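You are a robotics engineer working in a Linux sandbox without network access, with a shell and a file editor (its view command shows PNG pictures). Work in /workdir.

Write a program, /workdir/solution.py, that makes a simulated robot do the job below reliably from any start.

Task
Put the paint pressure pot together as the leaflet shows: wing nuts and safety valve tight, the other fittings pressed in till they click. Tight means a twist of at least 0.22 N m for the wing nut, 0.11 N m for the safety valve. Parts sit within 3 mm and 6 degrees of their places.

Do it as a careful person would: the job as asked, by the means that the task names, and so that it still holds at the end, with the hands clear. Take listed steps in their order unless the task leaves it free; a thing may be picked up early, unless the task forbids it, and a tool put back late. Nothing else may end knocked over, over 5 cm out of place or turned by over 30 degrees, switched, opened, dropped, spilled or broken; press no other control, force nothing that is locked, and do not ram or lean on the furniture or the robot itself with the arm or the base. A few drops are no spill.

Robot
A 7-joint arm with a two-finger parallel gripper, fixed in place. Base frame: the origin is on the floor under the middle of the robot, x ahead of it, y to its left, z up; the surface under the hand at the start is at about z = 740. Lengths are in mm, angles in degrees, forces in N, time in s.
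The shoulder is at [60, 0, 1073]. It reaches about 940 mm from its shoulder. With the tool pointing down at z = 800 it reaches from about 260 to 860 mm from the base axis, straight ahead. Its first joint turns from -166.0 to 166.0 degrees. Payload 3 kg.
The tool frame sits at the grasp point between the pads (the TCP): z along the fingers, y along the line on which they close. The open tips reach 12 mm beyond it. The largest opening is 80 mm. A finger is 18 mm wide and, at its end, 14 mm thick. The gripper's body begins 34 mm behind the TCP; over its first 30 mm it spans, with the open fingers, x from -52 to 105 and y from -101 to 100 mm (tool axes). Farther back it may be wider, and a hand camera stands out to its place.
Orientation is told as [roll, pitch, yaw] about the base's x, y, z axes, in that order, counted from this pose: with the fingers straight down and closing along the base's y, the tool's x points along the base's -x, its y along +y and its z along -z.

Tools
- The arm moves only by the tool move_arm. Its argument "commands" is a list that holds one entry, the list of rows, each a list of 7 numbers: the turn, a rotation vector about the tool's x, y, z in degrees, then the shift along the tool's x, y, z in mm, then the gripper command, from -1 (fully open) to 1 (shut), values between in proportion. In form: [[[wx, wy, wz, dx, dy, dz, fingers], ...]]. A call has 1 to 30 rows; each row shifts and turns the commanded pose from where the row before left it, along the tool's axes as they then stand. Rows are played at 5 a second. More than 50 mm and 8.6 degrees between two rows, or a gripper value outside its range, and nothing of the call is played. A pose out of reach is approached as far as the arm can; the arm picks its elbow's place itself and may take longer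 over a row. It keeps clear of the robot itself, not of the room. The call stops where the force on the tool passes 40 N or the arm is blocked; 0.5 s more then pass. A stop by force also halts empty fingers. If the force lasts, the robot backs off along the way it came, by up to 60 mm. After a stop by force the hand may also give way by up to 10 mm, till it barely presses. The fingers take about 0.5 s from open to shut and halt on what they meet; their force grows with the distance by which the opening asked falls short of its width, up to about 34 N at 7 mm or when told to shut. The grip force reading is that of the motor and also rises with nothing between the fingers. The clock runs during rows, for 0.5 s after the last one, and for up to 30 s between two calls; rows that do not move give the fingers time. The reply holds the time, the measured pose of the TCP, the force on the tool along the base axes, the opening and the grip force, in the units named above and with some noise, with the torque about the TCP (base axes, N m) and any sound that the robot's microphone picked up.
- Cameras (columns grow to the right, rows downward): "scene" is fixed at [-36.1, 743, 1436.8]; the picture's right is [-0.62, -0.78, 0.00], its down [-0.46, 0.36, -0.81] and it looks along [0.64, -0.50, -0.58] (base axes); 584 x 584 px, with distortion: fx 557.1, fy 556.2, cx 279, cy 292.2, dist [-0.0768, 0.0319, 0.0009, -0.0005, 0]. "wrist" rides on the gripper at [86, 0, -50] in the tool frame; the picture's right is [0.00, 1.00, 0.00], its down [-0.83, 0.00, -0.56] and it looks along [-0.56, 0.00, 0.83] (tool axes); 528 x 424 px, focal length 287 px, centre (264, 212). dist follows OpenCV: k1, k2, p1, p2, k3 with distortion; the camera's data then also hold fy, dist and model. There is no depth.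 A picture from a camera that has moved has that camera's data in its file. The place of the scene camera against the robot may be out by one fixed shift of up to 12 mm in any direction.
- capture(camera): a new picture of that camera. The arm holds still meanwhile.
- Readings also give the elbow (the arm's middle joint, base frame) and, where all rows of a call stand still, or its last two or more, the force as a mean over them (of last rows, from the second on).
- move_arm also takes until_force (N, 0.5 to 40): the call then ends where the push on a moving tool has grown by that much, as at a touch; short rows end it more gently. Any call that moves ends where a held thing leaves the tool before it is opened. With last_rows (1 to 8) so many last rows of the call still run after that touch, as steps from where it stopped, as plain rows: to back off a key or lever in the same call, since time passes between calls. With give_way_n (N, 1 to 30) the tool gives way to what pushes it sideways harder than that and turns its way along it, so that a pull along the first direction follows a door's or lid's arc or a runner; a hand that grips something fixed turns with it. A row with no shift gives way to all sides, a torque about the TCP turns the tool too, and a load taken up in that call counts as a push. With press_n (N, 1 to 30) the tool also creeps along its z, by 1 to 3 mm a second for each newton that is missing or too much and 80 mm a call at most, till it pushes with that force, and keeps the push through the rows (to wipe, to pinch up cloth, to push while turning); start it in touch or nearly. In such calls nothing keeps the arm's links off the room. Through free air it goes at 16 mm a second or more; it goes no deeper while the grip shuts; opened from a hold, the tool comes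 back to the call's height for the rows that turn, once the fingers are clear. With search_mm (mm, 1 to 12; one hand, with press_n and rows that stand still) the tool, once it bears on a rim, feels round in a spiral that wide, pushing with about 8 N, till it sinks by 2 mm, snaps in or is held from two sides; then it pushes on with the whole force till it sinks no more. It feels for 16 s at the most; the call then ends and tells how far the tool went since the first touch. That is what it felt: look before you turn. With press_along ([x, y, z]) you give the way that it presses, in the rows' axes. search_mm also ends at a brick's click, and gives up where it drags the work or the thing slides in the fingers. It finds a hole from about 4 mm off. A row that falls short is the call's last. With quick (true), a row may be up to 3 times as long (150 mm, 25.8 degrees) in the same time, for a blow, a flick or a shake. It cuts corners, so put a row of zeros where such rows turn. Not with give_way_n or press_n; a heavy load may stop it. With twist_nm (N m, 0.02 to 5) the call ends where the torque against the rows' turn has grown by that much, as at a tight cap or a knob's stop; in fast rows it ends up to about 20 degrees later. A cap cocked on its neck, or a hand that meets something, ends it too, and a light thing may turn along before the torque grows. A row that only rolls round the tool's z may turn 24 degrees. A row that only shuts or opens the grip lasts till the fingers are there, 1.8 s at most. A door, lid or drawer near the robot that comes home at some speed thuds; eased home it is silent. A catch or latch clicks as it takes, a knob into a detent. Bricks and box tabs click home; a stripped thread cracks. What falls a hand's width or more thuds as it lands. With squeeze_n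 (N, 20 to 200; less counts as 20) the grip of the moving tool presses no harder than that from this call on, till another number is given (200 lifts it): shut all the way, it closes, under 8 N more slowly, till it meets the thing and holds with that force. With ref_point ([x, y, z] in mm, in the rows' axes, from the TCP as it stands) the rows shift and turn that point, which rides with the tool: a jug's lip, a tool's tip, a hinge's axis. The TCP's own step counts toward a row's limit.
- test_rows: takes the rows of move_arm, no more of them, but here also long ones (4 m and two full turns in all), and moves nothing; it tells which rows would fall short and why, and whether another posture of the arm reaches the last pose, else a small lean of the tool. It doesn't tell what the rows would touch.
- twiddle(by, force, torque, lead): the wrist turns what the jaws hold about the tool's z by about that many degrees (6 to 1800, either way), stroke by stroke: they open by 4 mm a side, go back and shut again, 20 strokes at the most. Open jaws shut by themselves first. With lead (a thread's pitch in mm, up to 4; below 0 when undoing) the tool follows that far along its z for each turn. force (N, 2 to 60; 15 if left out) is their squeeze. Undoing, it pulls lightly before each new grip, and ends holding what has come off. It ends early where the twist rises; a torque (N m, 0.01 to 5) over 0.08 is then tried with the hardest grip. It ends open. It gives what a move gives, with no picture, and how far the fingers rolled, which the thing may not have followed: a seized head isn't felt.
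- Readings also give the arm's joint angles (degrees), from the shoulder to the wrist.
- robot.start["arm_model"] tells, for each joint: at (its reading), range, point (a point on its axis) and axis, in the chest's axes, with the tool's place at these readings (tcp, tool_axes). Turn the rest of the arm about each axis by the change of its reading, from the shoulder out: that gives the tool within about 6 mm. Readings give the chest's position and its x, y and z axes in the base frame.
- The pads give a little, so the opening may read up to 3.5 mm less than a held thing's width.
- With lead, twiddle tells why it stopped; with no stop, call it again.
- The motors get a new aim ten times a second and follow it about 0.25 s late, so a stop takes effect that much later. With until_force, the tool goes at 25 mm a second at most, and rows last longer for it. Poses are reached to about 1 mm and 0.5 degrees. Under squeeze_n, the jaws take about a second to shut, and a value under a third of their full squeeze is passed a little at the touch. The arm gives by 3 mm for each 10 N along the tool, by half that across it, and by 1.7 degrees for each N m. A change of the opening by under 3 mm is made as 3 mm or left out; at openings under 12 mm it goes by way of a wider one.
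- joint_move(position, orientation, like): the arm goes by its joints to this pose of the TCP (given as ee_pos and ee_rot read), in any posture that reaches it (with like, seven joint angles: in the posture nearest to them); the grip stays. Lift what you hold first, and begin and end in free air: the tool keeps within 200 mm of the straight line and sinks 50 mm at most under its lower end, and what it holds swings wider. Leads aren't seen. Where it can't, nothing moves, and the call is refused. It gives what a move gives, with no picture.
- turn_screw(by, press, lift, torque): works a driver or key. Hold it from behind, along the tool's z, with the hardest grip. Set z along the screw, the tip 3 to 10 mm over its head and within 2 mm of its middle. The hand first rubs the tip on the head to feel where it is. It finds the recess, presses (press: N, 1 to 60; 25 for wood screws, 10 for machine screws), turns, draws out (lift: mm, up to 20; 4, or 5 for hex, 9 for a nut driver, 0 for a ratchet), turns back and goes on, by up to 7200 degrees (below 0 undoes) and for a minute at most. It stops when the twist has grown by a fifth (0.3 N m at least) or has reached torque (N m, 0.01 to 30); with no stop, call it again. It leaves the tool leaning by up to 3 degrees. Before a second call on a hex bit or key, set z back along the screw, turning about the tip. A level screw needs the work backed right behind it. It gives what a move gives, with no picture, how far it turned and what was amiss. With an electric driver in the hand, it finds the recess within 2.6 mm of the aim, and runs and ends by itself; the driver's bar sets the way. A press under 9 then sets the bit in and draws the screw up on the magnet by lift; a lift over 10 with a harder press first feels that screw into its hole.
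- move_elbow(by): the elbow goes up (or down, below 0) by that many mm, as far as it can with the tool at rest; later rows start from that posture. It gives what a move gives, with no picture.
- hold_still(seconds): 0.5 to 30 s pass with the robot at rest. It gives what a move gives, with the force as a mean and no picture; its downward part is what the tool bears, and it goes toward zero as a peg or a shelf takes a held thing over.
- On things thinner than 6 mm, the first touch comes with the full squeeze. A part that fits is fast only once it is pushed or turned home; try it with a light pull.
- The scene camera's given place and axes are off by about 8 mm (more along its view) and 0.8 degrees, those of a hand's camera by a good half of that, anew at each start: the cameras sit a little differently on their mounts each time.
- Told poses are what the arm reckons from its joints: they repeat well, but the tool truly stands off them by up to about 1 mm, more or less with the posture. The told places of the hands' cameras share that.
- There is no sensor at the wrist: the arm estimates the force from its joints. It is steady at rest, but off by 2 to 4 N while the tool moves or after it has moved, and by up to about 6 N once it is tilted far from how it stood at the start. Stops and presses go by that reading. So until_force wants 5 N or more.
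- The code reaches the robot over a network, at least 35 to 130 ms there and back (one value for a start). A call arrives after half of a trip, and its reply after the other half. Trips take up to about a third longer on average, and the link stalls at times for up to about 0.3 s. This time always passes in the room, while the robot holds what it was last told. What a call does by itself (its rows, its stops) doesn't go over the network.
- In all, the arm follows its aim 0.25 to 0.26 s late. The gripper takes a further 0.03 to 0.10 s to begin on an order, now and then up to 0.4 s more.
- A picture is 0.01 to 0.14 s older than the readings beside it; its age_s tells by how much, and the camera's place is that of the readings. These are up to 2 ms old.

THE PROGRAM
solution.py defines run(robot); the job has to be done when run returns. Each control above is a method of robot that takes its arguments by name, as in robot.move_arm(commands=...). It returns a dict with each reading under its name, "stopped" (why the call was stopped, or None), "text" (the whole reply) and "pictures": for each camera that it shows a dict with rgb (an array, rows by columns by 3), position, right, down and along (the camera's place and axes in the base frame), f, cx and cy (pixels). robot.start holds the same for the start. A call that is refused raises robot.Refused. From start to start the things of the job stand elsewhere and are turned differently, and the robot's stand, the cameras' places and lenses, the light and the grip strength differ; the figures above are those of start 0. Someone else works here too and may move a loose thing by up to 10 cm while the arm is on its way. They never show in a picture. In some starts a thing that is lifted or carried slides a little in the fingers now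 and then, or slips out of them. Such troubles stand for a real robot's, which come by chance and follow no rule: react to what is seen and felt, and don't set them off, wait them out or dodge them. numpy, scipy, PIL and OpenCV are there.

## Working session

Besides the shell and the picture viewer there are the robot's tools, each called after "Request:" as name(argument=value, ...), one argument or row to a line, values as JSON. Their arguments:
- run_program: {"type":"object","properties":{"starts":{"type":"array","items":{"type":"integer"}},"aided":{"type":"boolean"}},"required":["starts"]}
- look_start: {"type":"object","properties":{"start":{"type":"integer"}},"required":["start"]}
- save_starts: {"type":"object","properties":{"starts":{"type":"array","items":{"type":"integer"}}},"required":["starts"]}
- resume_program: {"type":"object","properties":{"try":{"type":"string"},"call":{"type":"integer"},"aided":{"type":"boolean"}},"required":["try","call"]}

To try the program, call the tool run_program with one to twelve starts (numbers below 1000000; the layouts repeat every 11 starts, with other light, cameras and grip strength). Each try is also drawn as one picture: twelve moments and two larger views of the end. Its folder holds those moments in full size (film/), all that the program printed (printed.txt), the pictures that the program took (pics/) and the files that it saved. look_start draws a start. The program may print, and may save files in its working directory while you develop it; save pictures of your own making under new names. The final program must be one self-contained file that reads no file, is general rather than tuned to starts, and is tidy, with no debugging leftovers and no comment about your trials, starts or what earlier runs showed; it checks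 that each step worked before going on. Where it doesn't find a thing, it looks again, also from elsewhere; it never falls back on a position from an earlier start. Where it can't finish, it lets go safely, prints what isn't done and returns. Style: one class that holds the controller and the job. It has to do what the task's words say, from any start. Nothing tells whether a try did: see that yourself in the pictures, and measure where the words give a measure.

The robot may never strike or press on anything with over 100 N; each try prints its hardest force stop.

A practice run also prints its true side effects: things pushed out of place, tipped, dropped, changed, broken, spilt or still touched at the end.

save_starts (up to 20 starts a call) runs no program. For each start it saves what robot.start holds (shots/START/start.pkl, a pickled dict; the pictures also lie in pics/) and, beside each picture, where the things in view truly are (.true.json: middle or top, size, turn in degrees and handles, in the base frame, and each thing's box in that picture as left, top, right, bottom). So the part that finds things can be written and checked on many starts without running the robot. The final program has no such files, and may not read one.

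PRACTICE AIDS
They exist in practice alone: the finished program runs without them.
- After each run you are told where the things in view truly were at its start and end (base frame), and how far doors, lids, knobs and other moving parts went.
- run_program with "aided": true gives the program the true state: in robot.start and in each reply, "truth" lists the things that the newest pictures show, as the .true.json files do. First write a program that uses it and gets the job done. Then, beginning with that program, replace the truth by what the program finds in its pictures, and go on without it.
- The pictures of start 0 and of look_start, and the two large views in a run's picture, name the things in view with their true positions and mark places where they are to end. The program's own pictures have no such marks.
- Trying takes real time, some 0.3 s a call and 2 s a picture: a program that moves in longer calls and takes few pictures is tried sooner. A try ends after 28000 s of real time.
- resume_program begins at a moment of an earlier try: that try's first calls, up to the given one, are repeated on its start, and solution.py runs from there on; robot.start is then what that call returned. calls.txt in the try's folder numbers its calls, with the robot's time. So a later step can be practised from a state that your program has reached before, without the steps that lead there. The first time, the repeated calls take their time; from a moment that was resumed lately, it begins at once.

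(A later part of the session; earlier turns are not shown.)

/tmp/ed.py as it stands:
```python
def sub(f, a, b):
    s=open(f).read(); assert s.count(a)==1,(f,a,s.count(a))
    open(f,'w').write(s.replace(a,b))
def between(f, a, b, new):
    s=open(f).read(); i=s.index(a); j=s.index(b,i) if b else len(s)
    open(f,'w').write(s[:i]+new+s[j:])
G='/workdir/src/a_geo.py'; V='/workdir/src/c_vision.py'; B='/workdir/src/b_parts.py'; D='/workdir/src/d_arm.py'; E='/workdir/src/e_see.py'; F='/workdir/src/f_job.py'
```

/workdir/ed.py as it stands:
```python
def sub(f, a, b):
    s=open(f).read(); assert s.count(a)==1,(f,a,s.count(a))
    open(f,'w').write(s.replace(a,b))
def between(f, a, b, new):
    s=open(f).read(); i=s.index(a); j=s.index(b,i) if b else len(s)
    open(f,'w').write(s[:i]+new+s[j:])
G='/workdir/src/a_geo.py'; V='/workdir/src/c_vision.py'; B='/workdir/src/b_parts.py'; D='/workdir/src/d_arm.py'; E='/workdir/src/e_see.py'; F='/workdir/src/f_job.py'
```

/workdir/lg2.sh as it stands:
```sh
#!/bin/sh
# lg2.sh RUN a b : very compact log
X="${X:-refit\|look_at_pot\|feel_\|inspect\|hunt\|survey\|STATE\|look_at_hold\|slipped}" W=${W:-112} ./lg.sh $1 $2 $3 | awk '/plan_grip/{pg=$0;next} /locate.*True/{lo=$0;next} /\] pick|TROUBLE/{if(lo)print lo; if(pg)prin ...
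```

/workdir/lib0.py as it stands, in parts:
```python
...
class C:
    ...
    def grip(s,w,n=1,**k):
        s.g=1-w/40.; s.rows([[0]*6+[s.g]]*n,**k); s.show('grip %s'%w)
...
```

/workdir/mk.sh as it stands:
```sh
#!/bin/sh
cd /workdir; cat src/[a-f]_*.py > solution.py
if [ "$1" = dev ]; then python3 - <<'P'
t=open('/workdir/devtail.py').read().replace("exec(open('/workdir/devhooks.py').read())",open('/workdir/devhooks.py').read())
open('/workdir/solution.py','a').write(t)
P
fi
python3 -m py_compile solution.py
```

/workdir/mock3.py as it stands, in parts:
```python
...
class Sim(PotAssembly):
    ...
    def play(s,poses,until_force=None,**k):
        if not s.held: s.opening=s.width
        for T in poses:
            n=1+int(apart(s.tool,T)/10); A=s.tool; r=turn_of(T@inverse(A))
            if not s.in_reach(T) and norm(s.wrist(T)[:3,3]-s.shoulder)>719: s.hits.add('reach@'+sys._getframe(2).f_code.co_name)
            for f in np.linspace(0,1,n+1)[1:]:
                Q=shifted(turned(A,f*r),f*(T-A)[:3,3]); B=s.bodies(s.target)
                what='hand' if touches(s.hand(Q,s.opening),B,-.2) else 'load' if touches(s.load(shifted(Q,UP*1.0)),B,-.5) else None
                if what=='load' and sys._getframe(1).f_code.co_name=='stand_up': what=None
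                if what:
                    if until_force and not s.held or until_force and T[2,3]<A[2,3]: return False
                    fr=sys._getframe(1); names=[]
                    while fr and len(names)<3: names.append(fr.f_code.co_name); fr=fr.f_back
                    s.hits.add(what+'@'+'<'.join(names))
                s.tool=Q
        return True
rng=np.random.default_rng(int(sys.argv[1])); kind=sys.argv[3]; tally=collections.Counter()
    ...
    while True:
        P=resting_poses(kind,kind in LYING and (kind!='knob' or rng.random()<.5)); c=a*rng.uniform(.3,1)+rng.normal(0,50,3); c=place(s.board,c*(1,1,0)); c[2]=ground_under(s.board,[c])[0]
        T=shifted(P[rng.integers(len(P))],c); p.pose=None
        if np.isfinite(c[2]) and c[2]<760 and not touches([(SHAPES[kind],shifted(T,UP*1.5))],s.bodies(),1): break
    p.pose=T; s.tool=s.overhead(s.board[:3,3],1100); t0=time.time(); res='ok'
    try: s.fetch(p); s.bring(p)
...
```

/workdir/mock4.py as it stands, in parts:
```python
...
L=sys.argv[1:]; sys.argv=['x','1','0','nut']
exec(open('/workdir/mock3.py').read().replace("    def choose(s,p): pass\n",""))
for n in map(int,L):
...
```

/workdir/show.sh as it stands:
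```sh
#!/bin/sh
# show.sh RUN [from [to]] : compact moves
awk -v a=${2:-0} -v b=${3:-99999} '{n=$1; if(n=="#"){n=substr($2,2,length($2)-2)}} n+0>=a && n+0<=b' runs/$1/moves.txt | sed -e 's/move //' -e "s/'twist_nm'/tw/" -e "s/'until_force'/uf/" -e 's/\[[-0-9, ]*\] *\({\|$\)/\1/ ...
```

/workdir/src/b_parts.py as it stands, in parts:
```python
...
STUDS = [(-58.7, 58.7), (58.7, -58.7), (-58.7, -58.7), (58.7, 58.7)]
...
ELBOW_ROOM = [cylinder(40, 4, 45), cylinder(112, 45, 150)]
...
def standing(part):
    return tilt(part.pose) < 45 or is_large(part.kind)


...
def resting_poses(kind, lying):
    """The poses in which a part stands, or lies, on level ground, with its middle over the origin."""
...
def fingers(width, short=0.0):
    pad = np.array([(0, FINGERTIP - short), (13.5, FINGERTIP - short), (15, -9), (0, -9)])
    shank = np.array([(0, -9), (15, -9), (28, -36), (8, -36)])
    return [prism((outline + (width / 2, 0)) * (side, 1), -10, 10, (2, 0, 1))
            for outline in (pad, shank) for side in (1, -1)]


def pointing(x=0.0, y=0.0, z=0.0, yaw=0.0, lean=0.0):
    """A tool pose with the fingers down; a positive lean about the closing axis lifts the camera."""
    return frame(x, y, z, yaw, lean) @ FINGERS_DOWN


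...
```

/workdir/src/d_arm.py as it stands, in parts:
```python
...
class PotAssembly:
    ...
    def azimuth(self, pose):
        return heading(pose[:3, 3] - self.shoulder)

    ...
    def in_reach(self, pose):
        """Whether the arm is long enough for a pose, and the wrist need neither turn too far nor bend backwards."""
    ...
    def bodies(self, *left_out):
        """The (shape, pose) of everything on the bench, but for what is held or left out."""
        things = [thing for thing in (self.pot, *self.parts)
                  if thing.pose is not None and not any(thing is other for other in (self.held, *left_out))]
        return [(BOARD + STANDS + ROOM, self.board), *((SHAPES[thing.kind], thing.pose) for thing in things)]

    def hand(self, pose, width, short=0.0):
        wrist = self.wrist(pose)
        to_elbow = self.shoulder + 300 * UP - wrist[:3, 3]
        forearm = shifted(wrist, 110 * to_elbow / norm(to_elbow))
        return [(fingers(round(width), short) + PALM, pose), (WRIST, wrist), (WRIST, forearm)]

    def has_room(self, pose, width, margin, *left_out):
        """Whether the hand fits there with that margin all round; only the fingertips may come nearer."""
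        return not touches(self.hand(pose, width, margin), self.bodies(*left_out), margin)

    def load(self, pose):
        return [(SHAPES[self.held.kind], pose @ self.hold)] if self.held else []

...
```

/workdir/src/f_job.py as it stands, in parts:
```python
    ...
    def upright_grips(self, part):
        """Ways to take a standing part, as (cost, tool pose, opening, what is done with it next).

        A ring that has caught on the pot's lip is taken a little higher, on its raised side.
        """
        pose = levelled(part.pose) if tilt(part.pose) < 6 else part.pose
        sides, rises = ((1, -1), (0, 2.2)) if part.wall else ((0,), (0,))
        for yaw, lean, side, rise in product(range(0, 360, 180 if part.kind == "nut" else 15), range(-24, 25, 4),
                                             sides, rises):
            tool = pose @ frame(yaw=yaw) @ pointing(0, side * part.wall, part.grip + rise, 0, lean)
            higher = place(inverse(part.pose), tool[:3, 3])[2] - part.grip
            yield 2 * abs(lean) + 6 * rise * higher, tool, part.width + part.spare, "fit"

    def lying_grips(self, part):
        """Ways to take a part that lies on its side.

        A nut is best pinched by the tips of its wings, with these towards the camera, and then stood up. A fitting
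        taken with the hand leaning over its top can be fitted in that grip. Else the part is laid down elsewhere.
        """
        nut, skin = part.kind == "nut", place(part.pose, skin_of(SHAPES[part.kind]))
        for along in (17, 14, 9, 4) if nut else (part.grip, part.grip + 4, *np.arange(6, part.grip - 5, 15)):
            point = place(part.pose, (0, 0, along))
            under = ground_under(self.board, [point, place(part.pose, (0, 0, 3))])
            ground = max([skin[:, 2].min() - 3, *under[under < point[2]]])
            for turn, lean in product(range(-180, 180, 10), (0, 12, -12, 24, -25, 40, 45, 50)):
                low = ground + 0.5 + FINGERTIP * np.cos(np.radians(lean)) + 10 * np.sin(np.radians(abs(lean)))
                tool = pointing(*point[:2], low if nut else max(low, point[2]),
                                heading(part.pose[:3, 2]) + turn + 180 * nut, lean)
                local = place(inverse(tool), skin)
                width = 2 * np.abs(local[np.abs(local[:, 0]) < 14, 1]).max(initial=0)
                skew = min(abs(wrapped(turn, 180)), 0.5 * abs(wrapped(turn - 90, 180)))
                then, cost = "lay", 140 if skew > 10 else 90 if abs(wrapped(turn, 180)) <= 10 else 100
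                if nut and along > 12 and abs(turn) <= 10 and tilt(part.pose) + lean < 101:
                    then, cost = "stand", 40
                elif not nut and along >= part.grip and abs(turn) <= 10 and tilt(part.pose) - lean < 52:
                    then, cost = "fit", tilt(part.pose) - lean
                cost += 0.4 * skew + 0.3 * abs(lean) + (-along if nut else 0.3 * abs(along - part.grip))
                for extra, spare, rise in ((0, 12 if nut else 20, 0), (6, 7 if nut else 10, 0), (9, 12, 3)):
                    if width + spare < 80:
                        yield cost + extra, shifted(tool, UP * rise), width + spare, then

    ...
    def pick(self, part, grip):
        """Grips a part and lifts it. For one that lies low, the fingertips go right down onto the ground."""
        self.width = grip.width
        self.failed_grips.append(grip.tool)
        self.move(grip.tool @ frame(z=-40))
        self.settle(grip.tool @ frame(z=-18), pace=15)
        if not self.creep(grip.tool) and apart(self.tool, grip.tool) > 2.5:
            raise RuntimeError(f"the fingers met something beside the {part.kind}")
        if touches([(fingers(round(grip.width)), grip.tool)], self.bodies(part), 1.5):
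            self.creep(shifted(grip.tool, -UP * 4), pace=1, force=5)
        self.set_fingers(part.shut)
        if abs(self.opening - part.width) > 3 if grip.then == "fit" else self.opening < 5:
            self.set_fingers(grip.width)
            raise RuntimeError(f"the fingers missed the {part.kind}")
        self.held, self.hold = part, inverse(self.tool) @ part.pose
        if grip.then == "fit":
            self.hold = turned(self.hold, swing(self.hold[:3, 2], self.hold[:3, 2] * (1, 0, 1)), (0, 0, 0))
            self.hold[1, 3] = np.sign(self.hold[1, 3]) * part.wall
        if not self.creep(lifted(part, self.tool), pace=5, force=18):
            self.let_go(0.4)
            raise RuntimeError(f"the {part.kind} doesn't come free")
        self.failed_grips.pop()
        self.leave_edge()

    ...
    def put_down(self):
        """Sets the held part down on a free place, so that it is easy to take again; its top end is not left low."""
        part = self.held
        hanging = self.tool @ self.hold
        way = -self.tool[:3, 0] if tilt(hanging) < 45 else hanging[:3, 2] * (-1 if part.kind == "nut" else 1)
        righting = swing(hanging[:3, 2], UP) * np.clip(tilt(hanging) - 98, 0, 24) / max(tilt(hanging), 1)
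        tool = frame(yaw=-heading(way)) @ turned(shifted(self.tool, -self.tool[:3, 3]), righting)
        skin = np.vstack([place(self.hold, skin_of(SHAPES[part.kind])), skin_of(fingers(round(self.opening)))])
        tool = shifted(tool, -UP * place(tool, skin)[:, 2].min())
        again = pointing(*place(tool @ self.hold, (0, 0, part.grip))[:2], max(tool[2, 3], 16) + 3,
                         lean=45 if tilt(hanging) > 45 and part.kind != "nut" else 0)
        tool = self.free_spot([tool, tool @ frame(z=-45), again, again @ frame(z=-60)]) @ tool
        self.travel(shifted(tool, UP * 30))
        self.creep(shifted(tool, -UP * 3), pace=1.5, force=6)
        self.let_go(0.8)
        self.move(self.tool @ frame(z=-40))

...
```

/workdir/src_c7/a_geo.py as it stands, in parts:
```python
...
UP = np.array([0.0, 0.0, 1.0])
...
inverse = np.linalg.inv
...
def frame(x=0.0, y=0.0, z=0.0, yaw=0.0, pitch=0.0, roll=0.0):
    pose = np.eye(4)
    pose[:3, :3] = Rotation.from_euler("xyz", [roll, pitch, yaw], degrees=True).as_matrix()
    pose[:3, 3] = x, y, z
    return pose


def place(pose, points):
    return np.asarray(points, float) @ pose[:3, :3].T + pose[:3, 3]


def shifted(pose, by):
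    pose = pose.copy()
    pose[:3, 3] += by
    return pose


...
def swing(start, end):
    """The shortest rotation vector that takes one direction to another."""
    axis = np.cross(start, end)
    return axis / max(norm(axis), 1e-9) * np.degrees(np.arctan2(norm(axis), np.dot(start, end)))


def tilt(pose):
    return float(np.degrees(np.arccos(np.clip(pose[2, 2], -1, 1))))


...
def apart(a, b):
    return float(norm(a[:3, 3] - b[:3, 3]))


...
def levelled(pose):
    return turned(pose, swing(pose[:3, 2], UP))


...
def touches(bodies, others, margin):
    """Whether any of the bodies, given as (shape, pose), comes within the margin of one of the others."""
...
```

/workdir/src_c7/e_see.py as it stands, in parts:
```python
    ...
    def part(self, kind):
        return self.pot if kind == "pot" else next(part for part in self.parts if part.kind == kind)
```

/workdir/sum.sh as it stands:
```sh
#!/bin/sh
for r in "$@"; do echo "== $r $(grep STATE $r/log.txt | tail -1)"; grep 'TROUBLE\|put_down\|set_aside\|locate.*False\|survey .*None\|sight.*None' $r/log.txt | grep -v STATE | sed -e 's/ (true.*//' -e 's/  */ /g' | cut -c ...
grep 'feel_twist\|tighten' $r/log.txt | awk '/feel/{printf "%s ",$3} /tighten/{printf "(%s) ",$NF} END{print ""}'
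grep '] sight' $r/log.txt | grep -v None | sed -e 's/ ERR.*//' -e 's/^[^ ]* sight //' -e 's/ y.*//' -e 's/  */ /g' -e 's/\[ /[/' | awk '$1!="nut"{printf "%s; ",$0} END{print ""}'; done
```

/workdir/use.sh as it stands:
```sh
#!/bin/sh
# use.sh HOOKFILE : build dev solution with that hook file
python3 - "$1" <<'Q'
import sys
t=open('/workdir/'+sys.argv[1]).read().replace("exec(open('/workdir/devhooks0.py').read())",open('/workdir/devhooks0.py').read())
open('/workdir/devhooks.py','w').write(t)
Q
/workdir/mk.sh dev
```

```bash
cd /workdir && cat > /tmp/e11.py <<'E'
exec(open('/tmp/ed.py').read())
between(F,"        spots = [self.board @ frame(x, y) for x",'''        raise RuntimeError("there is no free place''','''        spots = [self.board @ frame(x, y) for x in range(-190, 121, 10) for y in range(-420, 421, 10)]
        spots.sort(key=lambda spot: apart(spot, self.tool) + 2 * apart(spot, self.board @ frame(-110, 240)))
        for margin, spot in product((3, 1), spots):
            if not touches([(ELBOW_ROOM, spot)], self.bodies(), margin - 1):
                for twist in (105, 120, 90, 75, 135, 45, 0, -60, -90):
                    turned_spot = frame(*spot[:3, 3], self.azimuth(spot) + twist)
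                    poses = [turned_spot @ tool for tool in tools]
                    if (all(self.in_reach(pose) for pose in (turned_spot @ pointing(z=80), *poses))
                            and all(self.has_room(pose, 60, margin) for pose in poses)
                            and not touches(self.load(shifted(poses[0], UP * 9)), self.bodies(), 4)):
                        return turned_spot
''')
E
python3 /tmp/e11.py; time python3 /tmp/dbg.py 10 4 2 5| cut -c1-200 | head -60
```

```text
nut {}
   spot [-120.  240.    0.] 120
   spot [-120.  240.    0.] 120
   spot [-110.  240.    0.] 105
   spot [-170.  130.    0.] 90
   spot [-110.  240.    0.] 105
   spot [-110.  240.    0.] 105
   spot [-90. 350.   0.] 105
   spot [-110.  240.    0.] 75
   spot [-110.  240.    0.] 105
   spot [-110.  240.    0.] 75
   spot [-110.  240.    0.] 105
   spot [-110.  240.    0.] 75
   spot [-110.  240.    0.] 105
   spot [-110.  240.    0.] 105
   spot [-110.  240.    0.] 105
   spot [-110.  240.    0.] 105
   spot [-110.  240.    0.] 105
   spot [-110.  240.    0.] 90
   spot [-110.  240.    0.] 90
   spot [-110.  240.    0.] -255
   spot [-110.  240.    0.] -255
   spot [-110.  240.    0.] -255
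real	1m9.582s
user	1m9.698s
sys	0m0.049s
```

```bash
cd /workdir && ./use.sh devhooks0.py && ls runs | tail -3
```

```text
034_start69
035_start71
035_start76
```

Request:
run_program(
  starts=[79,87],
  aided=true,
)

```text
start 79: the program ran to its end; ended at 1177 s after 484 calls; force stops 0; side effects: none; picture: runs/036_start79/film.png
truly, at the start (base frame, mm): pot liner middle [778.0, -345.0, 813.0], turned -48.0 degrees; lid gasket middle [796.0, -155.0, 766.0], turned -90.0 degrees; pot lid middle [771.0, 285.0, 782.0], turned -90.0 degrees; wing nut middle [547.0, 423.0, 760.0], turned -126.0 degrees; wing nut middle [558.0, 339.0, 760.0], turned 68.0 degrees; wing nut middle [633.0, 383.0, 760.0], turned 101.0 degrees; wing nut middle [536.0, 503.0, 750.0], turned 115.0 degrees; pickup tube middle [606.0, -125.0, 837.0], turned -90.0 degrees; air regulator middle [606.0, -190.0, 789.0], turned -90.0 degrees; regulator knob middle [543.0, 151.0, 763.0], turned 174.0 degrees; pressure gauge middle [573.0, -64.0, 773.0], turned -153.0 degrees; safety valve middle [606.0, -325.0, 785.0], turned -90.0 degrees
truly, at the end (base frame, mm): pot lid middle [756.0, 44.0, 905.0], turned -91.0 degrees; wing nut middle [814.0, -14.0, 904.0], turned 11.0 degrees; wing nut middle [681.0, 212.0, 763.0], turned -60.0 degrees; wing nut middle [698.0, 105.0, 904.0], turned 6.0 degrees; wing nut middle [697.0, -13.0, 904.0], turned -170.0 degrees; pickup tube middle [606.0, -125.0, 837.0], turned -90.0 degrees; air regulator middle [606.0, -190.0, 789.0], turned -90.0 degrees; regulator knob middle [543.0, 151.0, 763.0], turned 174.0 degrees; pressure gauge middle [573.0, -64.0, 773.0], turned -153.0 degrees; safety valve middle [606.0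, -325.0, 785.0], turned -90.0 degrees; pressure pot middle [756.0, 45.0, 831.0], turned -91.0 degrees; paint pot board middle [721.0, 45.0, 776.0], turned -90.0 degrees
Trouble: the gasket doesn't go in
Trouble: the gasket can't be fitted as it is held
Trouble: the nut slipped out of the fingers
Trouble: the nut slipped out of the fingers
Trouble: the nut slipped out of the fingers
Trouble: the hand can't get at the nut
Trouble: the hand can't get at the nut
Trouble: the hand can't get at the nut
Trouble: the hand can't get at the nut
Trouble: the hand can't get at the nut
Trouble: the hand can't get at the nut
Trouble: the hand can't get at the nut
Not done: nut, valve, tube, gauge, regulator, knob.

start 87: the program ran to its end; ended at 1093 s after 516 calls; force stops 0; side effects: none; picture: runs/036_start87/film.png
truly, at the start (base frame, mm): pot liner middle [816.0, -305.0, 813.0], turned -109.0 degrees; lid gasket middle [846.0, -105.0, 766.0], turned -90.0 degrees; pot lid middle [821.0, 335.0, 782.0], turned -90.0 degrees; wing nut middle [664.0, 398.0, 760.0], turned 174.0 degrees; wing nut middle [704.0, 458.0, 760.0], turned -3.0 degrees; wing nut middle [634.0, 507.0, 760.0], turned 128.0 degrees; wing nut middle [652.0, 207.0, 760.0], turned 170.0 degrees; pickup tube middle [656.0, -75.0, 837.0], turned -90.0 degrees; air regulator middle [656.0, -140.0, 789.0], turned -90.0 degrees; regulator knob middle [631.0, 61.0, 763.0], turned -24.0 degrees; pressure gauge middle [654.0, -331.0, 773.0], turned -60.0 degrees; safety valve middle [656.0, -275.0, 785.0], turned -90.0 degrees
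truly, at the end (base frame, mm): pot lid middle [805.0, 94.0, 905.0], turned -90.0 degrees; wing nut middle [865.0, 153.0, 904.0], turned 5.0 degrees; wing nut middle [748.0, 153.0, 904.0], turned 14.0 degrees; wing nut middle [864.0, 35.0, 904.0], turned 7.0 degrees; wing nut middle [747.0, 36.0, 904.0], turned 14.0 degrees; pickup tube middle [805.0, 140.0, 856.0], turned -60.0 degrees; air regulator middle [805.0, 94.0, 940.0], turned -31.0 degrees; regulator knob middle [805.0, 94.0, 971.0], turned -9.0 degrees; pressure gauge middle [805.0, 44.0, 918.0], turned -31.0 degrees; safety valve middle [755.0, 94.0, 919.0], turned 19.0 degrees; pressure pot middle [806.0, 94.0, 831.0], turned -90.0 degrees; paint pot board middle [771.0, 95.0, 776.0], turned -90.0 degrees; leaflet middle [1123.0, 255.0, 873.0], turned -93.0 degrees
The pot is put together.
```

```bash
cd /workdir && ./sum.sh runs/036* && cat lg.sh && ./lg2.sh 036_start79 20 75
```

```text
== runs/036_start79 [439] STATE nut t 1003.7 cpu 294
[64] TROUBLE in lower the gasket doesn't go in
[66] TROUBLE in bring the gasket can't be fitted as it is held
[74] set_aside
[190] TROUBLE in pick the nut slipped out of the fingers
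[215] TROUBLE in stand_up the nut slipped out of the fingers
[225] survey nut ([-123.0, 232.0, 10.0], 89); nut None; nut None; valve ([-150.0, -370.0, 9.0], 0); tube ([-150.0, -170.0, 0.0], 0
[346] TROUBLE in bring the nut slipped out of the fingers
[369] put_down
0.79 (2209) 0.63 (2189) 0.58 (2192) 
liner [-0.4 -0. 0.2] t0.2; gasket [-0.1 0.4 0.2] t0.2; lid [0.1 -0.2 0.2] t0.2; 
== runs/036_start87 [515] STATE knob t 1091.2 cpu 123
[238] put_down
[331] put_down
0.59 (2211) 0.55 (2188) 0.76 (2200) 0.80 (2200) 0.54 (1084) 
liner [-1.4 -1.6 0.2] t0.1; gasket [-0.2 -0.6 -0.2] t0.2; lid [-0.9 -0.4 0. ] t0.1; valve [0.5 0.2 -1. ] t0.2; tube [0.7 1.6 -1.5] t0.1; gauge [0.3 0.1 -0.2] t0.4; regulator [-0.8 1.7 -1.3] t0.9; knob [-1.7 -1.4 -0.7] t0.8; 
#!/bin/sh
# lg.sh RUN a b : compact log
grep -v "${X:-refit\|look_at_pot\|feel_\|inspect}" runs/$1/log.txt | awk -v a=${2:-0} -v b=${3:-99999} '{n=substr($1,2,length($1)-2)+0} n>=a && n<=b' | sed -e 's/array//' -e 's/  */ /g' -e 's/\[ /[/g' -e 's/ ,/,/g' | uniq | cut -c1-${W:-135}
[27] locate liner True [777 -345 752] t0 y0 ERR [-0 -0 0] (true t0 y-48.0)
[27] plan_grip liner 8 ([777, -345, 873, 1, -3, 0, 40]), 54, 'fit', 6)
[32] pick liner op 77 hold [7 -0 120] [-0, 0, -1]
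[36] bring [-0 0 132] t0 y59.7
[45] lower [0 0 0] t0 y59 [3, -3, -1]
[48] sight liner [-0 -0 0] t0 y59 ERR [-0 -1 0] (true t0 y12.0)
[50] locate gasket True [795 -155 764 ] t0 y0 ERR [-0 -0 0] (true t0 y-90.0)
[50] plan_grip gasket 0 ([813, -223, 777, -0, -0, 0, 31]), 31, 'fit', 6)
[56] pick gasket op 9 hold [-0 70 9] [-0, -0, -1]
[63] bring [0 -0 8] t0 y11.1
[64] TROUBLE in lower the gasket doesn't go in
[66] TROUBLE in bring the gasket can't be fitted as it is held
[71] bring [0 0 7] t0 y-0.1
[72] lower [-0 -0 2] t0 y-0 [2, -3, 0]
[74] set_aside
```

View /workdir/runs/036_start79/film.png

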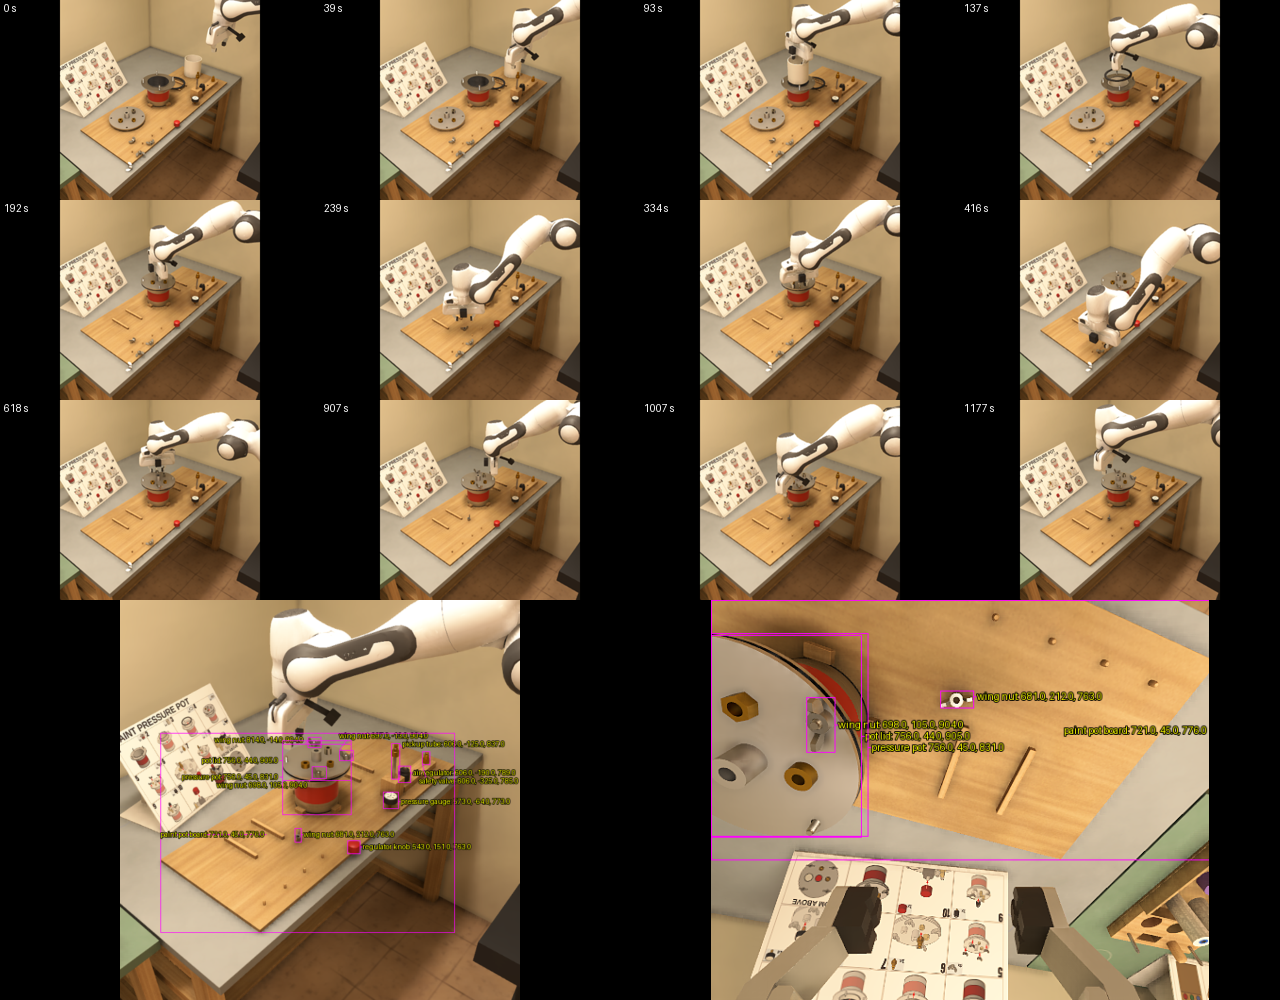

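```bash
cd /workdir && ./lg.sh 036_start79 56 76 | cut -c1-150; ./show.sh 036_start79 55 66 | cut -c1-200; echo; ./lg2.sh 036_start79 176 260
```

```text
[56] pick gasket op 9.0 hold [-0.8 70.2 9.4] [-0.0, -0.0, -1.0]
[57] look_at_hold 0.39 [1.5 67.8 10.4] [-1.1 -3.1 0. ] ERR [2.4 -0.5 -4.2] (true t4 y-86.0)
[59] look_at_hold 0.50 [3.6 67.4 3.9] [-3.6 -3.9 0. ] ERR [1.3 -2.4 2.9] (true t4 y-76.0)
[63] bring [0.2 -0.3 8.4] t0.2 y11.1
[64] TROUBLE in lower the gasket doesn't go in
[66] look_at_hold 0.65 [4. 67.9 4.2] [-4.4 -3.2 0. ] ERR [0.4 -1.3 2.9] (true t3 y-76.0)
[66] TROUBLE in bring the gasket can't be fitted as it is held
[68] look_at_hold 0.73 [3.9 68. 4.4] [-4.5 -3.2 0. ] ERR [0.7 -1.4 3. ] (true t3 y-76.0)
[70] look_at_hold 0.76 [4.4 68.4 6.8] [-3.7 -1. 0. ] ERR [-0.1 -1.2 1. ] (true t2 y-88.0)
[71] bring [0.5 0.2 7.1] t0.1 y-0.1
[72] lower [-0.1 -0. 2.6] t0.1 y-0.1 [2.5, -3.8, 0.4]
[74] set_aside
[74] plan_grip gasket 0 (([813.6, -223.9, 779.6, -0., -0., 0., 31.3]), 31, 'fit', 6)
[76] locate gasket True [795.7 -155.6 764.2] t0.3 y-0.2 ERR [-0.2 -0.6 0.7] (true t0 y-88.0)
[76] plan_grip gasket 0 (([813.6, -223.5, 777.2, -0., 0., 0., 31.3]), 31, 'fit', 6)
55 1  t 122.9 [813.0, -223.0, 773.1] [0.2, 0.0, 15.0] F [4.8, -2.0, 2.4] T [0.34, 0.47, -0.08] op 9.0 34.3 
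56 5 {uf: 18} t 124.5 [813.5, -223.8, 792.4] [0.0, 0.0, 15.1] F [2.9, -4.0, -1.7] T [0.52, 0.18, 0.01] op 9.0 33.6 
# [56] pick gasket op 9.0 hold [-0.8 70.2  9.4] [-0.0, -0.0, -1.0]
57 capture 
# [57] look_at_hold 0.39 [ 1.5 67.8 10.4] [-1.1 -3.1  0. ] ERR [ 2.4 -0.5 -4.2] (true t4 y-86.0)
58 13  t 128.3 [786.3, -15.5, 908.0] [-1.0, 3.1, 25.2] F [3.5, -0.2, -2.4] T [0.16, 0.14, 0.01] op 9.0 34.4 
59 capture 
# [59] look_at_hold 0.50 [ 3.6 67.4  3.9] [-3.6 -3.9  0. ] ERR [ 1.3 -2.4  2.9] (true t4 y-76.0)
# [59] look_at_pot [756.1  44.1 752. ] t0.0 y-0.1 ERR [ 0.1 -0.9 -0.5] (true t0 y-90.0)
60 4  t 130.3 [788.5, -15.3, 898.1] [-3.6, 3.6, 25.0] F [3.5, -4.3, 0.1] T [0.45, 0.36, 0.13] op 9.0 34.4 
61 2  t 131.3 [788.4, -15.1, 898.1] [-3.8, 4.0, 25.0] F [4.7, -4.7, 1.8] T [0.34, 0.38, 0.08] op 9.0 33.7 
62 2  t 132.3 [788.4, -15.1, 898.0] [-3.8, 3.9, 25.0] F [4.4, -4.9, 3.2] T [0.35, 0.38, 0.09] op 9.0 34.5 
63 2  t 133.2 [788.4, -15.2, 898.0] [-3.4, 3.8, 25.0] F [3.8, -5.3, 5.5] T [0.32, 0.52, 0.09] op 9.0 34.1 
# [63] bring [ 0.2 -0.3  8.4] t0.2 y11.1
64 3 {uf: 7} t 134.5 [788.4, -14.9, 898.0] [-3.4, 3.6, 25.1] F [4.0, -3.3, 1.0] T [0.31, 0.54, -0.03] op 9.0 33.7 {'row 3: the force on the tool changed by as much as was asked; the com
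# [64] TROUBLE in lower the gasket doesn't go in
65 9 {uf: 15} t 136.9 [788.5, -14.5, 937.7] [-3.5, 4.1, 25.0] F [1.4, -0.6, -0.8] T [0.03, 0.1, 0.03] op 9.0 33.9 
66 capture 
# [66] look_at_hold 0.65 [ 4.  67.9  4.2] [-4.4 -3.2  0. ] ERR [ 0.4 -1.3  2.9] (true t3 y-76.0)
# [66] TROUBLE in bring the gasket can't be fitted as it is held

[178] tighten nut [697 103 893 ] t0 y0 tight True turned 2209
[180] sight nut [-0 0 -0] t0 y6 ERR [-0 -1 -0] (true t0 y6.0)
[198] look_for nut [554 422 761] t92 y19 ERR [-1 -0 0] (true t90 y19.0)
[200] locate nut True [555 422 760] t90 y19 ERR [-0 -1 0] (true t90 y19.0)
[200] plan_grip nut 27 ([560, 406, 764, 0, -0, 0, 59]), 53, 'stand', 6)
[211] pick nut op 39 hold [-16 3 3] [0, -0, 0]
[227] locate nut True [631 277 760] t89 y114 ERR [-0 -1 0] (true t90 y-66.0)
[227] plan_grip nut 26 ([647, 284, 764, 0, -0, 0, 178 ]), 54, 'stand', 6)
[236] pick nut op 39 hold [-17 0 4] [1, -0, -0]
[244] stand_up [645 284 752 ] t0 y-139.1
[248] locate nut True [636 280 752] t0 y163 ERR [-0 -1 0] (true t0 y-17.0)
[248] plan_grip nut 2 ([636, 280, 768, 0, 0, -0, -42]), 36, 'fit', 6)
[257] pick nut op 16 hold [0 0 15] [-0, -0, -1]
```

```bash
cd /workdir && ./lg2.sh 036_start79 320 384;  ./lg2.sh 036_start79 439 470; cat show.sh
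```

```text
[322] pick nut op 38 hold [-13 -2 3] [0, 0, -0]
[332] stand_up [645 284 752 ] t0 y-139.1
[336] locate nut True [648 280 752] t0 y136 ERR [0 -1 0] (true t0 y-44.0)
[336] plan_grip nut 1 ([648, 280, 768, 0, 0, -0, 111]), 36, 'fit', 6)
[344] pick nut op 16 hold [-0 -0 15] [0, 0, -1]
[354] look_for nut [681 211 751] t1 y120 ERR [-0 -0 -0] (true t0 y-60.0)
[357] locate nut True [526 496 749] t80 y115 ERR [-0 -1 1 ] (true t80 y116.0)
[357] plan_grip nut 91 ([540, 504, 752, 0, -0, 0, 63]), 49, 'lay', 3)
[365] pick nut op 14 hold [2 17 4 ] [-0, -0, -0]
[369] put_down
[371] locate nut True [640 292 760] t90 y28 ERR [-0 -0 0] (true t90 y28.0)
[371] plan_grip nut 24 ([648, 277, 764, 0, -0, 0, 93 ]), 54, 'stand', 6)
[379] pick nut op 39 hold [-17 0 4 ] [1, 0, 0]
[439] sight nut [-0 -0 0] t0 y10 ERR [-1 -0 0] (true t0 y-170.0)
#!/bin/sh
# show.sh RUN [from [to]] : compact moves
awk -v a=${2:-0} -v b=${3:-99999} '{n=$1; if(n=="#"){n=substr($2,2,length($2)-2)}} n+0>=a && n+0<=b' runs/$1/moves.txt | sed -e 's/move //' -e "s/'twist_nm'/tw/" -e "s/'until_force'/uf/" -e 's/\[[-0-9, ]*\] *\({\|$\)/\1/' -e 's/stopped in //' -e "s/'stopped': //" | cut -c1-${W:-185}
```

```bash
cd /workdir && W=210 ./show.sh 036_start79 181 191 | grep -v "refit\|hunt\|plan_grip"; echo ...;  W=210 ./show.sh 036_start79 205 216 | grep -v "refit\|hunt\|plan_grip"; echo ...; W=210 ./show.sh 036_start79 343 347 | grep -v "refit\|hunt\|plan_grip"; ./lg.sh 036_start79 215 227
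```

```text
181 16  t 363.5 [542.5, 426.0, 825.3] [0.1, -0.1, -35.7] F [1.2, -0.5, 0.9] T [0.05, 0.1, -0.06] op 54.6 0.1 
182 capture 
# [182] locate nut True [557.5 417.1 760.2] t90.0 y-126.3 ERR [-0.4 -1.3  0.2] (true t90 y-126.0)
183 2  t 366.4 [543.9, 427.6, 804.6] [-0.3, 0.0, -36.2] F [3.4, -1.0, -0.3] T [0.08, 0.3, 0.08] op 54.6 0.1 
184 3  t 367.6 [543.6, 427.3, 783.1] [0.2, -0.2, -36.2] F [3.0, -1.4, -0.7] T [0.16, 0.35, 0.02] op 54.6 0.1 
185 8 {uf: 9} t 369.8 [543.9, 426.6, 764.8] [-0.1, 0.4, -36.2] F [3.5, -1.4, -0.2] T [0.23, 0.29, -0.04] op 54.6 0.1 
186 5 {uf: 5} t 371.2 [544.2, 427.2, 764.2] [0.0, 0.0, -36.3] F [4.0, -1.5, -0.4] T [0.14, 0.25, 0.05] op 54.6 0.1 {'row 4: the force on the tool changed by as much as was asked; the commanded pos', 'stopped in
187 4 {uf: 5} t 372.5 [544.4, 427.2, 764.2] [0.0, 0.0, -36.3] F [4.1, -1.1, -0.6] T [0.11, 0.18, 0.01] op 54.6 0.0 {'row 4: the force on the tool changed by as much as was asked; the commanded pos', 'stopped in
188 4 {uf: 5} t 374.1 [544.2, 427.1, 764.1] [0.3, 0.0, -36.3] F [3.4, -1.4, -0.1] T [0.12, 0.13, 0.0] op 54.6 0.1 {'row 4: the force on the tool changed by as much as was asked; the commanded pos', 'stopped in 
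189 1  t 375.6 [544.5, 427.5, 764.6] [0.0, 0.1, -36.3] F [3.8, -0.5, -2.0] T [0.19, 0.49, -0.15] op 39.2 34.2 
190 10 {uf: 18} t 377.4 [543.5, 427.2, 797.1] [0.1, 0.1, -36.3] F [3.4, -0.3, -0.5] T [0.02, 0.42, -0.1] op 0.0 24.9 {'row 8: the held thing left the tool; the commanded pose is now the measured one', 'stopped 
# [190] TROUBLE in pick the nut slipped out of the fingers
191 1  t 378.4 [543.6, 427.3, 796.9] [0.0, 0.1, -36.3] F [3.4, -0.2, -0.3] T [-0.02, 0.39, -0.04] op 12.0 0.1 
...
205 8 {uf: 9} t 421.5 [560.9, 405.8, 765.4] [0.0, -0.1, 99.0] F [3.7, -1.8, 0.1] T [0.23, 0.25, -0.04] op 53.4 0.0 
206 5 {uf: 5} t 423.1 [561.0, 406.0, 764.3] [0.0, -0.1, 98.9] F [3.0, -2.3, 0.7] T [0.3, 0.37, 0.03] op 53.4 0.0 {'row 5: the force on the tool changed by as much as was asked; the commanded pos', 'stopped in r
207 4 {uf: 5} t 424.7 [560.5, 406.1, 764.2] [-0.1, 0.2, 98.8] F [3.3, -1.5, 1.3] T [0.33, 0.27, 0.01] op 53.4 0.1 {'row 4: the force on the tool changed by as much as was asked; the commanded pos', 'stopped in 
208 4 {uf: 5} t 426.0 [560.9, 406.3, 764.2] [-0.1, 0.2, 98.9] F [3.6, -1.3, 1.1] T [0.31, 0.29, 0.08] op 53.4 0.1 {'row 4: the force on the tool changed by as much as was asked; the commanded pos', 'stopped in 
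209 1  t 427.5 [561.0, 406.2, 764.3] [-0.1, 0.1, 99.3] F [3.5, -1.8, -0.1] T [0.3, 0.37, -0.03] op 39.0 33.9 
210 10 {uf: 18} t 430.1 [560.4, 406.4, 809.5] [-0.1, 0.1, 99.3] F [3.1, -2.0, -0.6] T [0.32, 0.13, -0.12] op 39.0 34.0 
211 7  t 432.1 [680.7, 405.5, 808.4] [0.1, 0.2, 99.4] F [0.2, -1.1, 0.0] T [0.19, 0.08, -0.05] op 39.0 34.2 
# [211] pick nut op 39.0 hold [-16.6   3.3   3.8] [0.99, -0.17, 0.01]
212 10  t 434.8 [657.9, 270.6, 832.2] [-0.2, 0.0, 130.8] F [2.7, -2.5, -1.3] T [0.35, 0.2, 0.11] op 39.0 33.3 
213 8  t 437.0 [658.4, 269.2, 812.0] [0.2, 49.9, 131.1] F [4.0, -2.2, 0.2] T [0.39, 0.21, -0.23] op 39.0 33.5 
214 4  t 438.3 [658.1, 270.1, 779.7] [0.2, 49.9, 131.1] F [3.7, -1.8, -1.0] T [0.23, 0.08, 0.08] op 39.0 33.6 
215 11 {uf: 5} t 441.1 [659.0, 269.3, 768.5] [0.2, 49.9, 131.0] F [3.3, -2.2, -0.3] T [0.18, 0.24, -0.15] op 0.0 26.1 {'row 11: the held thing left the tool; the commanded pose is now the measured on', 'stopped
# [215] TROUBLE in stand_up the nut slipped out of the fingers
216 1  t 442.1 [659.1, 269.2, 768.6] [0.2, 49.9, 131.0] F [3.3, -2.1, -0.3] T [0.17, 0.24, -0.15] op 12.0 0.2 
...
343 5 {uf: 18} t 758.7 [648.7, 279.3, 788.1] [0.2, 0.2, 136.2] F [3.6, -2.5, -0.9] T [0.32, 0.18, -0.03] op 16.2 34.3 
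344 4  t 760.1 [680.9, 279.1, 798.3] [0.2, 0.2, 136.2] F [2.0, -3.5, -1.1] T [0.5, 0.06, 0.14] op 16.2 34.1 
# [344] pick nut op 16.2 hold [-0.6 -0.  15.9] [0.0, 0.0, -1.0]
345 capture 
# [345] look_at_hold 0.56 [-1.4 -1.2 16.5] [ 0.1 -0.1  0. ] ERR [-0.2 -1.6  0.2] (true t0 y-44.0)
346 19  t 763.0 [685.2, 182.3, 958.2] [0.2, 0.0, 107.7] F [0.6, -2.4, -0.3] T [0.17, -0.14, -0.12] op 0.0 26.4 {'row 9: the held thing left the tool; the commanded pose is now the measured one', 'heard': 'thud'
# [346] TROUBLE in bring the nut slipped out of the fingers
347 1  t 764.0 [685.3, 181.9, 958.2] [0.2, 0.0, 107.7] F [0.6, -2.7, -0.6] T [0.21, -0.09, -0.17] op 12.0 0.3 
[215] TROUBLE in stand_up the nut slipped out of the fingers
[225] hunt gauge [0.73, 0.6, 0.58, 0.58, 0.57, 0.56]
[225] hunt knob [0.8, 0.68, 0.61, 0.59, 0.56, 0.48]
[225] hunt nut [0.68, 0.68, 0.38, 0.3, 0.28, 0.26]
[225] survey nut ([-123.0, 232.0, 10.0], 89); nut None; nut None; valve ([-150.0, -370.0, 9.0], 0); tube ([-150.0, -170.0, 0.0], 0); ga
[225] plan_grip nut 28 (([647.5, 283.4, 764.8, 0., -0., 0., 178.6]), 53, 'stand', 6)
[227] hunt nut [0.61, 0.35, 0.23, 0.2, 0.2, 0.18]
[227] locate nut True [631.8 277.2 760.1] t89.5 y114.0 ERR [-0.1 -1.3 0.2] (true t90 y-66.0)
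[227] plan_grip nut 26 (([647.3, 284., 764.8, 0., -0., 0., 178. ]), 54, 'stand', 6)
```

```bash
cd /workdir && cat > /tmp/e12.py <<'E'
exec(open('/tmp/ed.py').read())
sub(F,"if touches([(fingers(round(grip.width)), grip.tool)], self.bodies(part), 1.5):","if not standing(part) and touches([(fingers(round(grip.width)), grip.tool)], self.bodies(part), 1.5):")
between(F,"        A ring that has caught","    def lying_grips",'''        A ring that has caught on the pot's lip is taken a little higher, on its raised side. A nut that stands too
        near something is taken by the tips of its wings and set down elsewhere.
        """
        pose, nut = levelled(part.pose) if tilt(part.pose) < 6 else part.pose, part.kind == "nut"
        sides, rises = ((1, -1), (0, 2.2)) if part.wall else ((0,), (0,))
        for yaw, lean in product(range(0, 360, 90 if nut else 15), range(-24, 25, 4)):
            if nut and yaw % 180:
                for height in (19, 26):
                    yield 60 + height + abs(lean), pose @ frame(yaw=yaw) @ pointing(z=height, lean=lean), 52, "lay"
                continue
            for side, rise, (extra, share) in product(sides, rises, ((0, 1), (20, 0.5))):
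                tool = pose @ frame(yaw=yaw) @ pointing(0, side * part.wall, part.grip + rise, 0, lean)
                higher = place(inverse(part.pose), tool[:3, 3])[2] - part.grip
                yield 2 * abs(lean) + 6 * rise * higher + extra, tool, part.width + share * part.spare, "fit"

''')
E
python3 /tmp/e12.py && python3 - <<'E'
s=open('/workdir/mock3.py').read()
s=s.replace("c=a*rng.uniform(.3,1)+rng.normal(0,50,3);","c=a*rng.uniform(.3,1)+rng.normal(0,50,3)\n        if kind=='nut':\n            P=resting_poses(kind,rng.random()<.75); f=rng.random(); c=np.array([*(f*np.array(STUDS[rng.integers(4)])+(1-f)*np.array([-110,240])),0])+rng.normal(0,35,3)\n        c=c;")
open('/workdir/mock3.py','w').write(s)
E
(timeout 560 python3 mock3.py 1 8 nut 0 1 2 3 4 2>&1 | cut -c1-200 > /tmp/o1.txt &); timeout 560 python3 mock3.py 2 7 nut 5 6 7 8 9 10 2>&1 | cut -c1-200; sleep 15; cat /tmp/o1.txt
```

```text
5 [-59.  79.] t90 h45 [] the hand can't get at the nut  16s
6 [-101.   29.] t0 h0 [] the hand can't get at the nut  1s
8 [ -5. 110.] t124 h-75 ['lay25'] there is no free place on the board  11s
9 [ 80. -83.] t0 h0 [] the hand can't get at the nut  1s
9 [-30. 107.] t0 h0 [] the hand can't get at the nut  1s
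10 [-36.  92.] t0 h0 [] the hand can't get at the nut  1s
nut {'ok': 36, "the hand can't get at the nut": 5, 'there is no free place on the board': 1}
```

```bash
sleep 45; cat /tmp/o1.txt; cd /workdir; python3 - <<'E'
import pickle
s=pickle.load(open('shots/0/start.pkl','rb')); print(s['arm_model']['range'])
E
```

```text
0 [-76.  76.] t0 h0 [] the hand can't get at the nut  1s
1 [-93. 219.] t90 h105 ['stand0', 'fit0'] ok {'hand@move<stand_up<stand_up'} 3s
1 [-32. 131.] t0 h0 [] the hand can't get at the nut  1s
1 [-88.  58.] t124 h-45 ['lay25'] there is no free place on the board  12s
1 [-33.  93.] t90 h-60 [] the hand can't get at the nut  15s
2 [-39. 134.] t124 h-30 ['lay25'] there is no free place on the board  8s
3 [-110.  174.] t90 h75 ['lay0', 'stand0', 'fit0'] ok {'hand@move<stand_up<stand_up'} 5s
3 [-14. 101.] t124 h105 [] the hand can't get at the nut  14s
3 [-97. 222.] t90 h-150 ['lay0', 'stand0', 'fit0'] ok {'hand@move<stand_up<stand_up'} 9s
3 [-100. -101.] t90 h30 [] the hand can't get at the nut  13s
4 [ 10. 128.] t124 h-45 ['lay25'] there is no free place on the board  10s
4 [-23. 230.] t90 h-165 ['lay0', 'stand0', 'fit0'] ok {'hand@move<stand_up<stand_up'} 4s
4 [-97.  55.] t124 h30 ['lay25', 'stand0', 'fit0'] ok {'hand@move<stand_up<stand_up'} 11s
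4 [-150.  104.] t90 h-165 ['stand12', 'fit0'] ok {'hand@move<stand_up<stand_up'} 2s
4 [ 14. 137.] t90 h105 ['stand12', 'fit0'] ok {'hand@move<stand_up<stand_up', 'hand@move<settle<stand_up'} 3s
4 [-56. 142.] t90 h-0 ['lay12', 'stand0', 'fit0'] ok {'hand@move<stand_up<stand_up'} 5s
nut {'ok': 24, "the hand can't get at the nut": 5, 'hit': 8, 'there is no free place on the board': 3}
[[-164.0, 164.0], [-99.0, 99.0], [-164.0, 164.0], [6.0, 174.0], [-164.0, 164.0], [-33.0, 179.0], [-209.0, 119.0]]
```

```bash
cd /workdir && cat > /tmp/e13.py <<'E'
exec(open('/tmp/ed.py').read())
sub(F,'''range(0, 360, 90 if nut else 15), range(-24, 25, 4)):
            if nut and yaw % 180:
                for height in (19, 26):
                    yield 60 + height + abs(lean), pose @ frame(yaw=yaw) @ pointing(z=height, lean=lean), 52, "lay"
                continue
''','''range(0, 360, 15), range(-24, 25, 4)):
            if nut and yaw % 180:
                for cost, height in ((120, 18),) if yaw % 90 else ((80, 18), (90, 26)):
                    yield cost + abs(lean), pose @ frame(yaw=yaw) @ pointing(z=height, lean=lean), 52, "lay"
                continue
''')
sub(F,"near something is taken by the tips of its wings and set down elsewhere.","near something is taken by its wings and set down elsewhere.")
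sub(F,'''        righting = swing(hanging[:3, 2], UP) * np.clip(tilt(hanging) - 98, 0, 24) / max(tilt(hanging), 1)
''','''        by = np.clip(tilt(hanging) - 98, 0, 24) if tilt(self.tool) > 174 else 0
        righting = swing(hanging[:3, 2], UP) * by / max(tilt(hanging), 1)
''')
E
python3 /tmp/e13.py && python3 - <<'E'
s=open('/workdir/mock3.py').read()
s=s.replace("s.hits.add(what+'@'+'<'.join(names))","s.hits.add(what+'@'+'<'.join(names)+str([(i,j,[m for m,so in enumerate(b[0]) if touches([h],[([so],b[1])],-.2)]) for i,h in enumerate(s.hand(Q,s.opening)) for j,b in enumerate(B) if touches([h],[b],-.2)]))")
open('/workdir/mock3.py','w').write(s)
E
(timeout 570 python3 mock3.py 1 8 nut 0 1 2 3  2>&1 | cut -c1-200 > /tmp/o1.txt &); timeout 560 python3 mock3.py 2 7 nut 5 6 7 8 9 10 2>&1 | cut -c1-200; sleep 15; cat /tmp/o1.txt
```

```text
5 [-59.  79.] t90 h45 [] the hand can't get at the nut  16s
6 [-101.   29.] t0 h0 [] the hand can't get at the nut  2s
9 [ 80. -83.] t0 h0 [] the hand can't get at the nut  2s
9 [-30. 107.] t0 h0 [] the hand can't get at the nut  2s
10 [-36.  92.] t0 h0 [] the hand can't get at the nut  2s
nut {'ok': 37, "the hand can't get at the nut": 5}
0 [-76.  76.] t0 h0 [] the hand can't get at the nut  2s
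1 [-93. 219.] t90 h105 ['stand0', 'fit0'] ok {'hand@move<stand_up<stand_up[(0, 4, [0])]', 'hand@move<stand_up<stand_up[(0, 1, [1])]', 'hand@move<stand_up<stand_up[(0, 1, [1]), (0, 4, [0])]'} 3s
1 [-33.  93.] t90 h-60 [] the hand can't get at the nut  14s
3 [-110.  174.] t90 h75 ['lay0', 'stand0', 'fit0'] ok {'hand@move<stand_up<stand_up[(0, 1, [1])]', 'hand@move<stand_up<stand_up[(0, 1, [1]), (0, 4, [0])]'} 5s
3 [-14. 101.] t124 h105 [] the hand can't get at the nut  13s
3 [-97. 222.] t90 h-150 ['lay0', 'stand0', 'fit0'] ok {'hand@move<stand_up<stand_up[(0, 1, [1])]', 'hand@move<stand_up<stand_up[(0, 1, [1]), (0, 4, [0])]'} 9s
3 [-100. -101.] t90 h30 [] the hand can't get at the nut  12s
nut {'ok': 25, "the hand can't get at the nut": 4, 'hit': 3}
```

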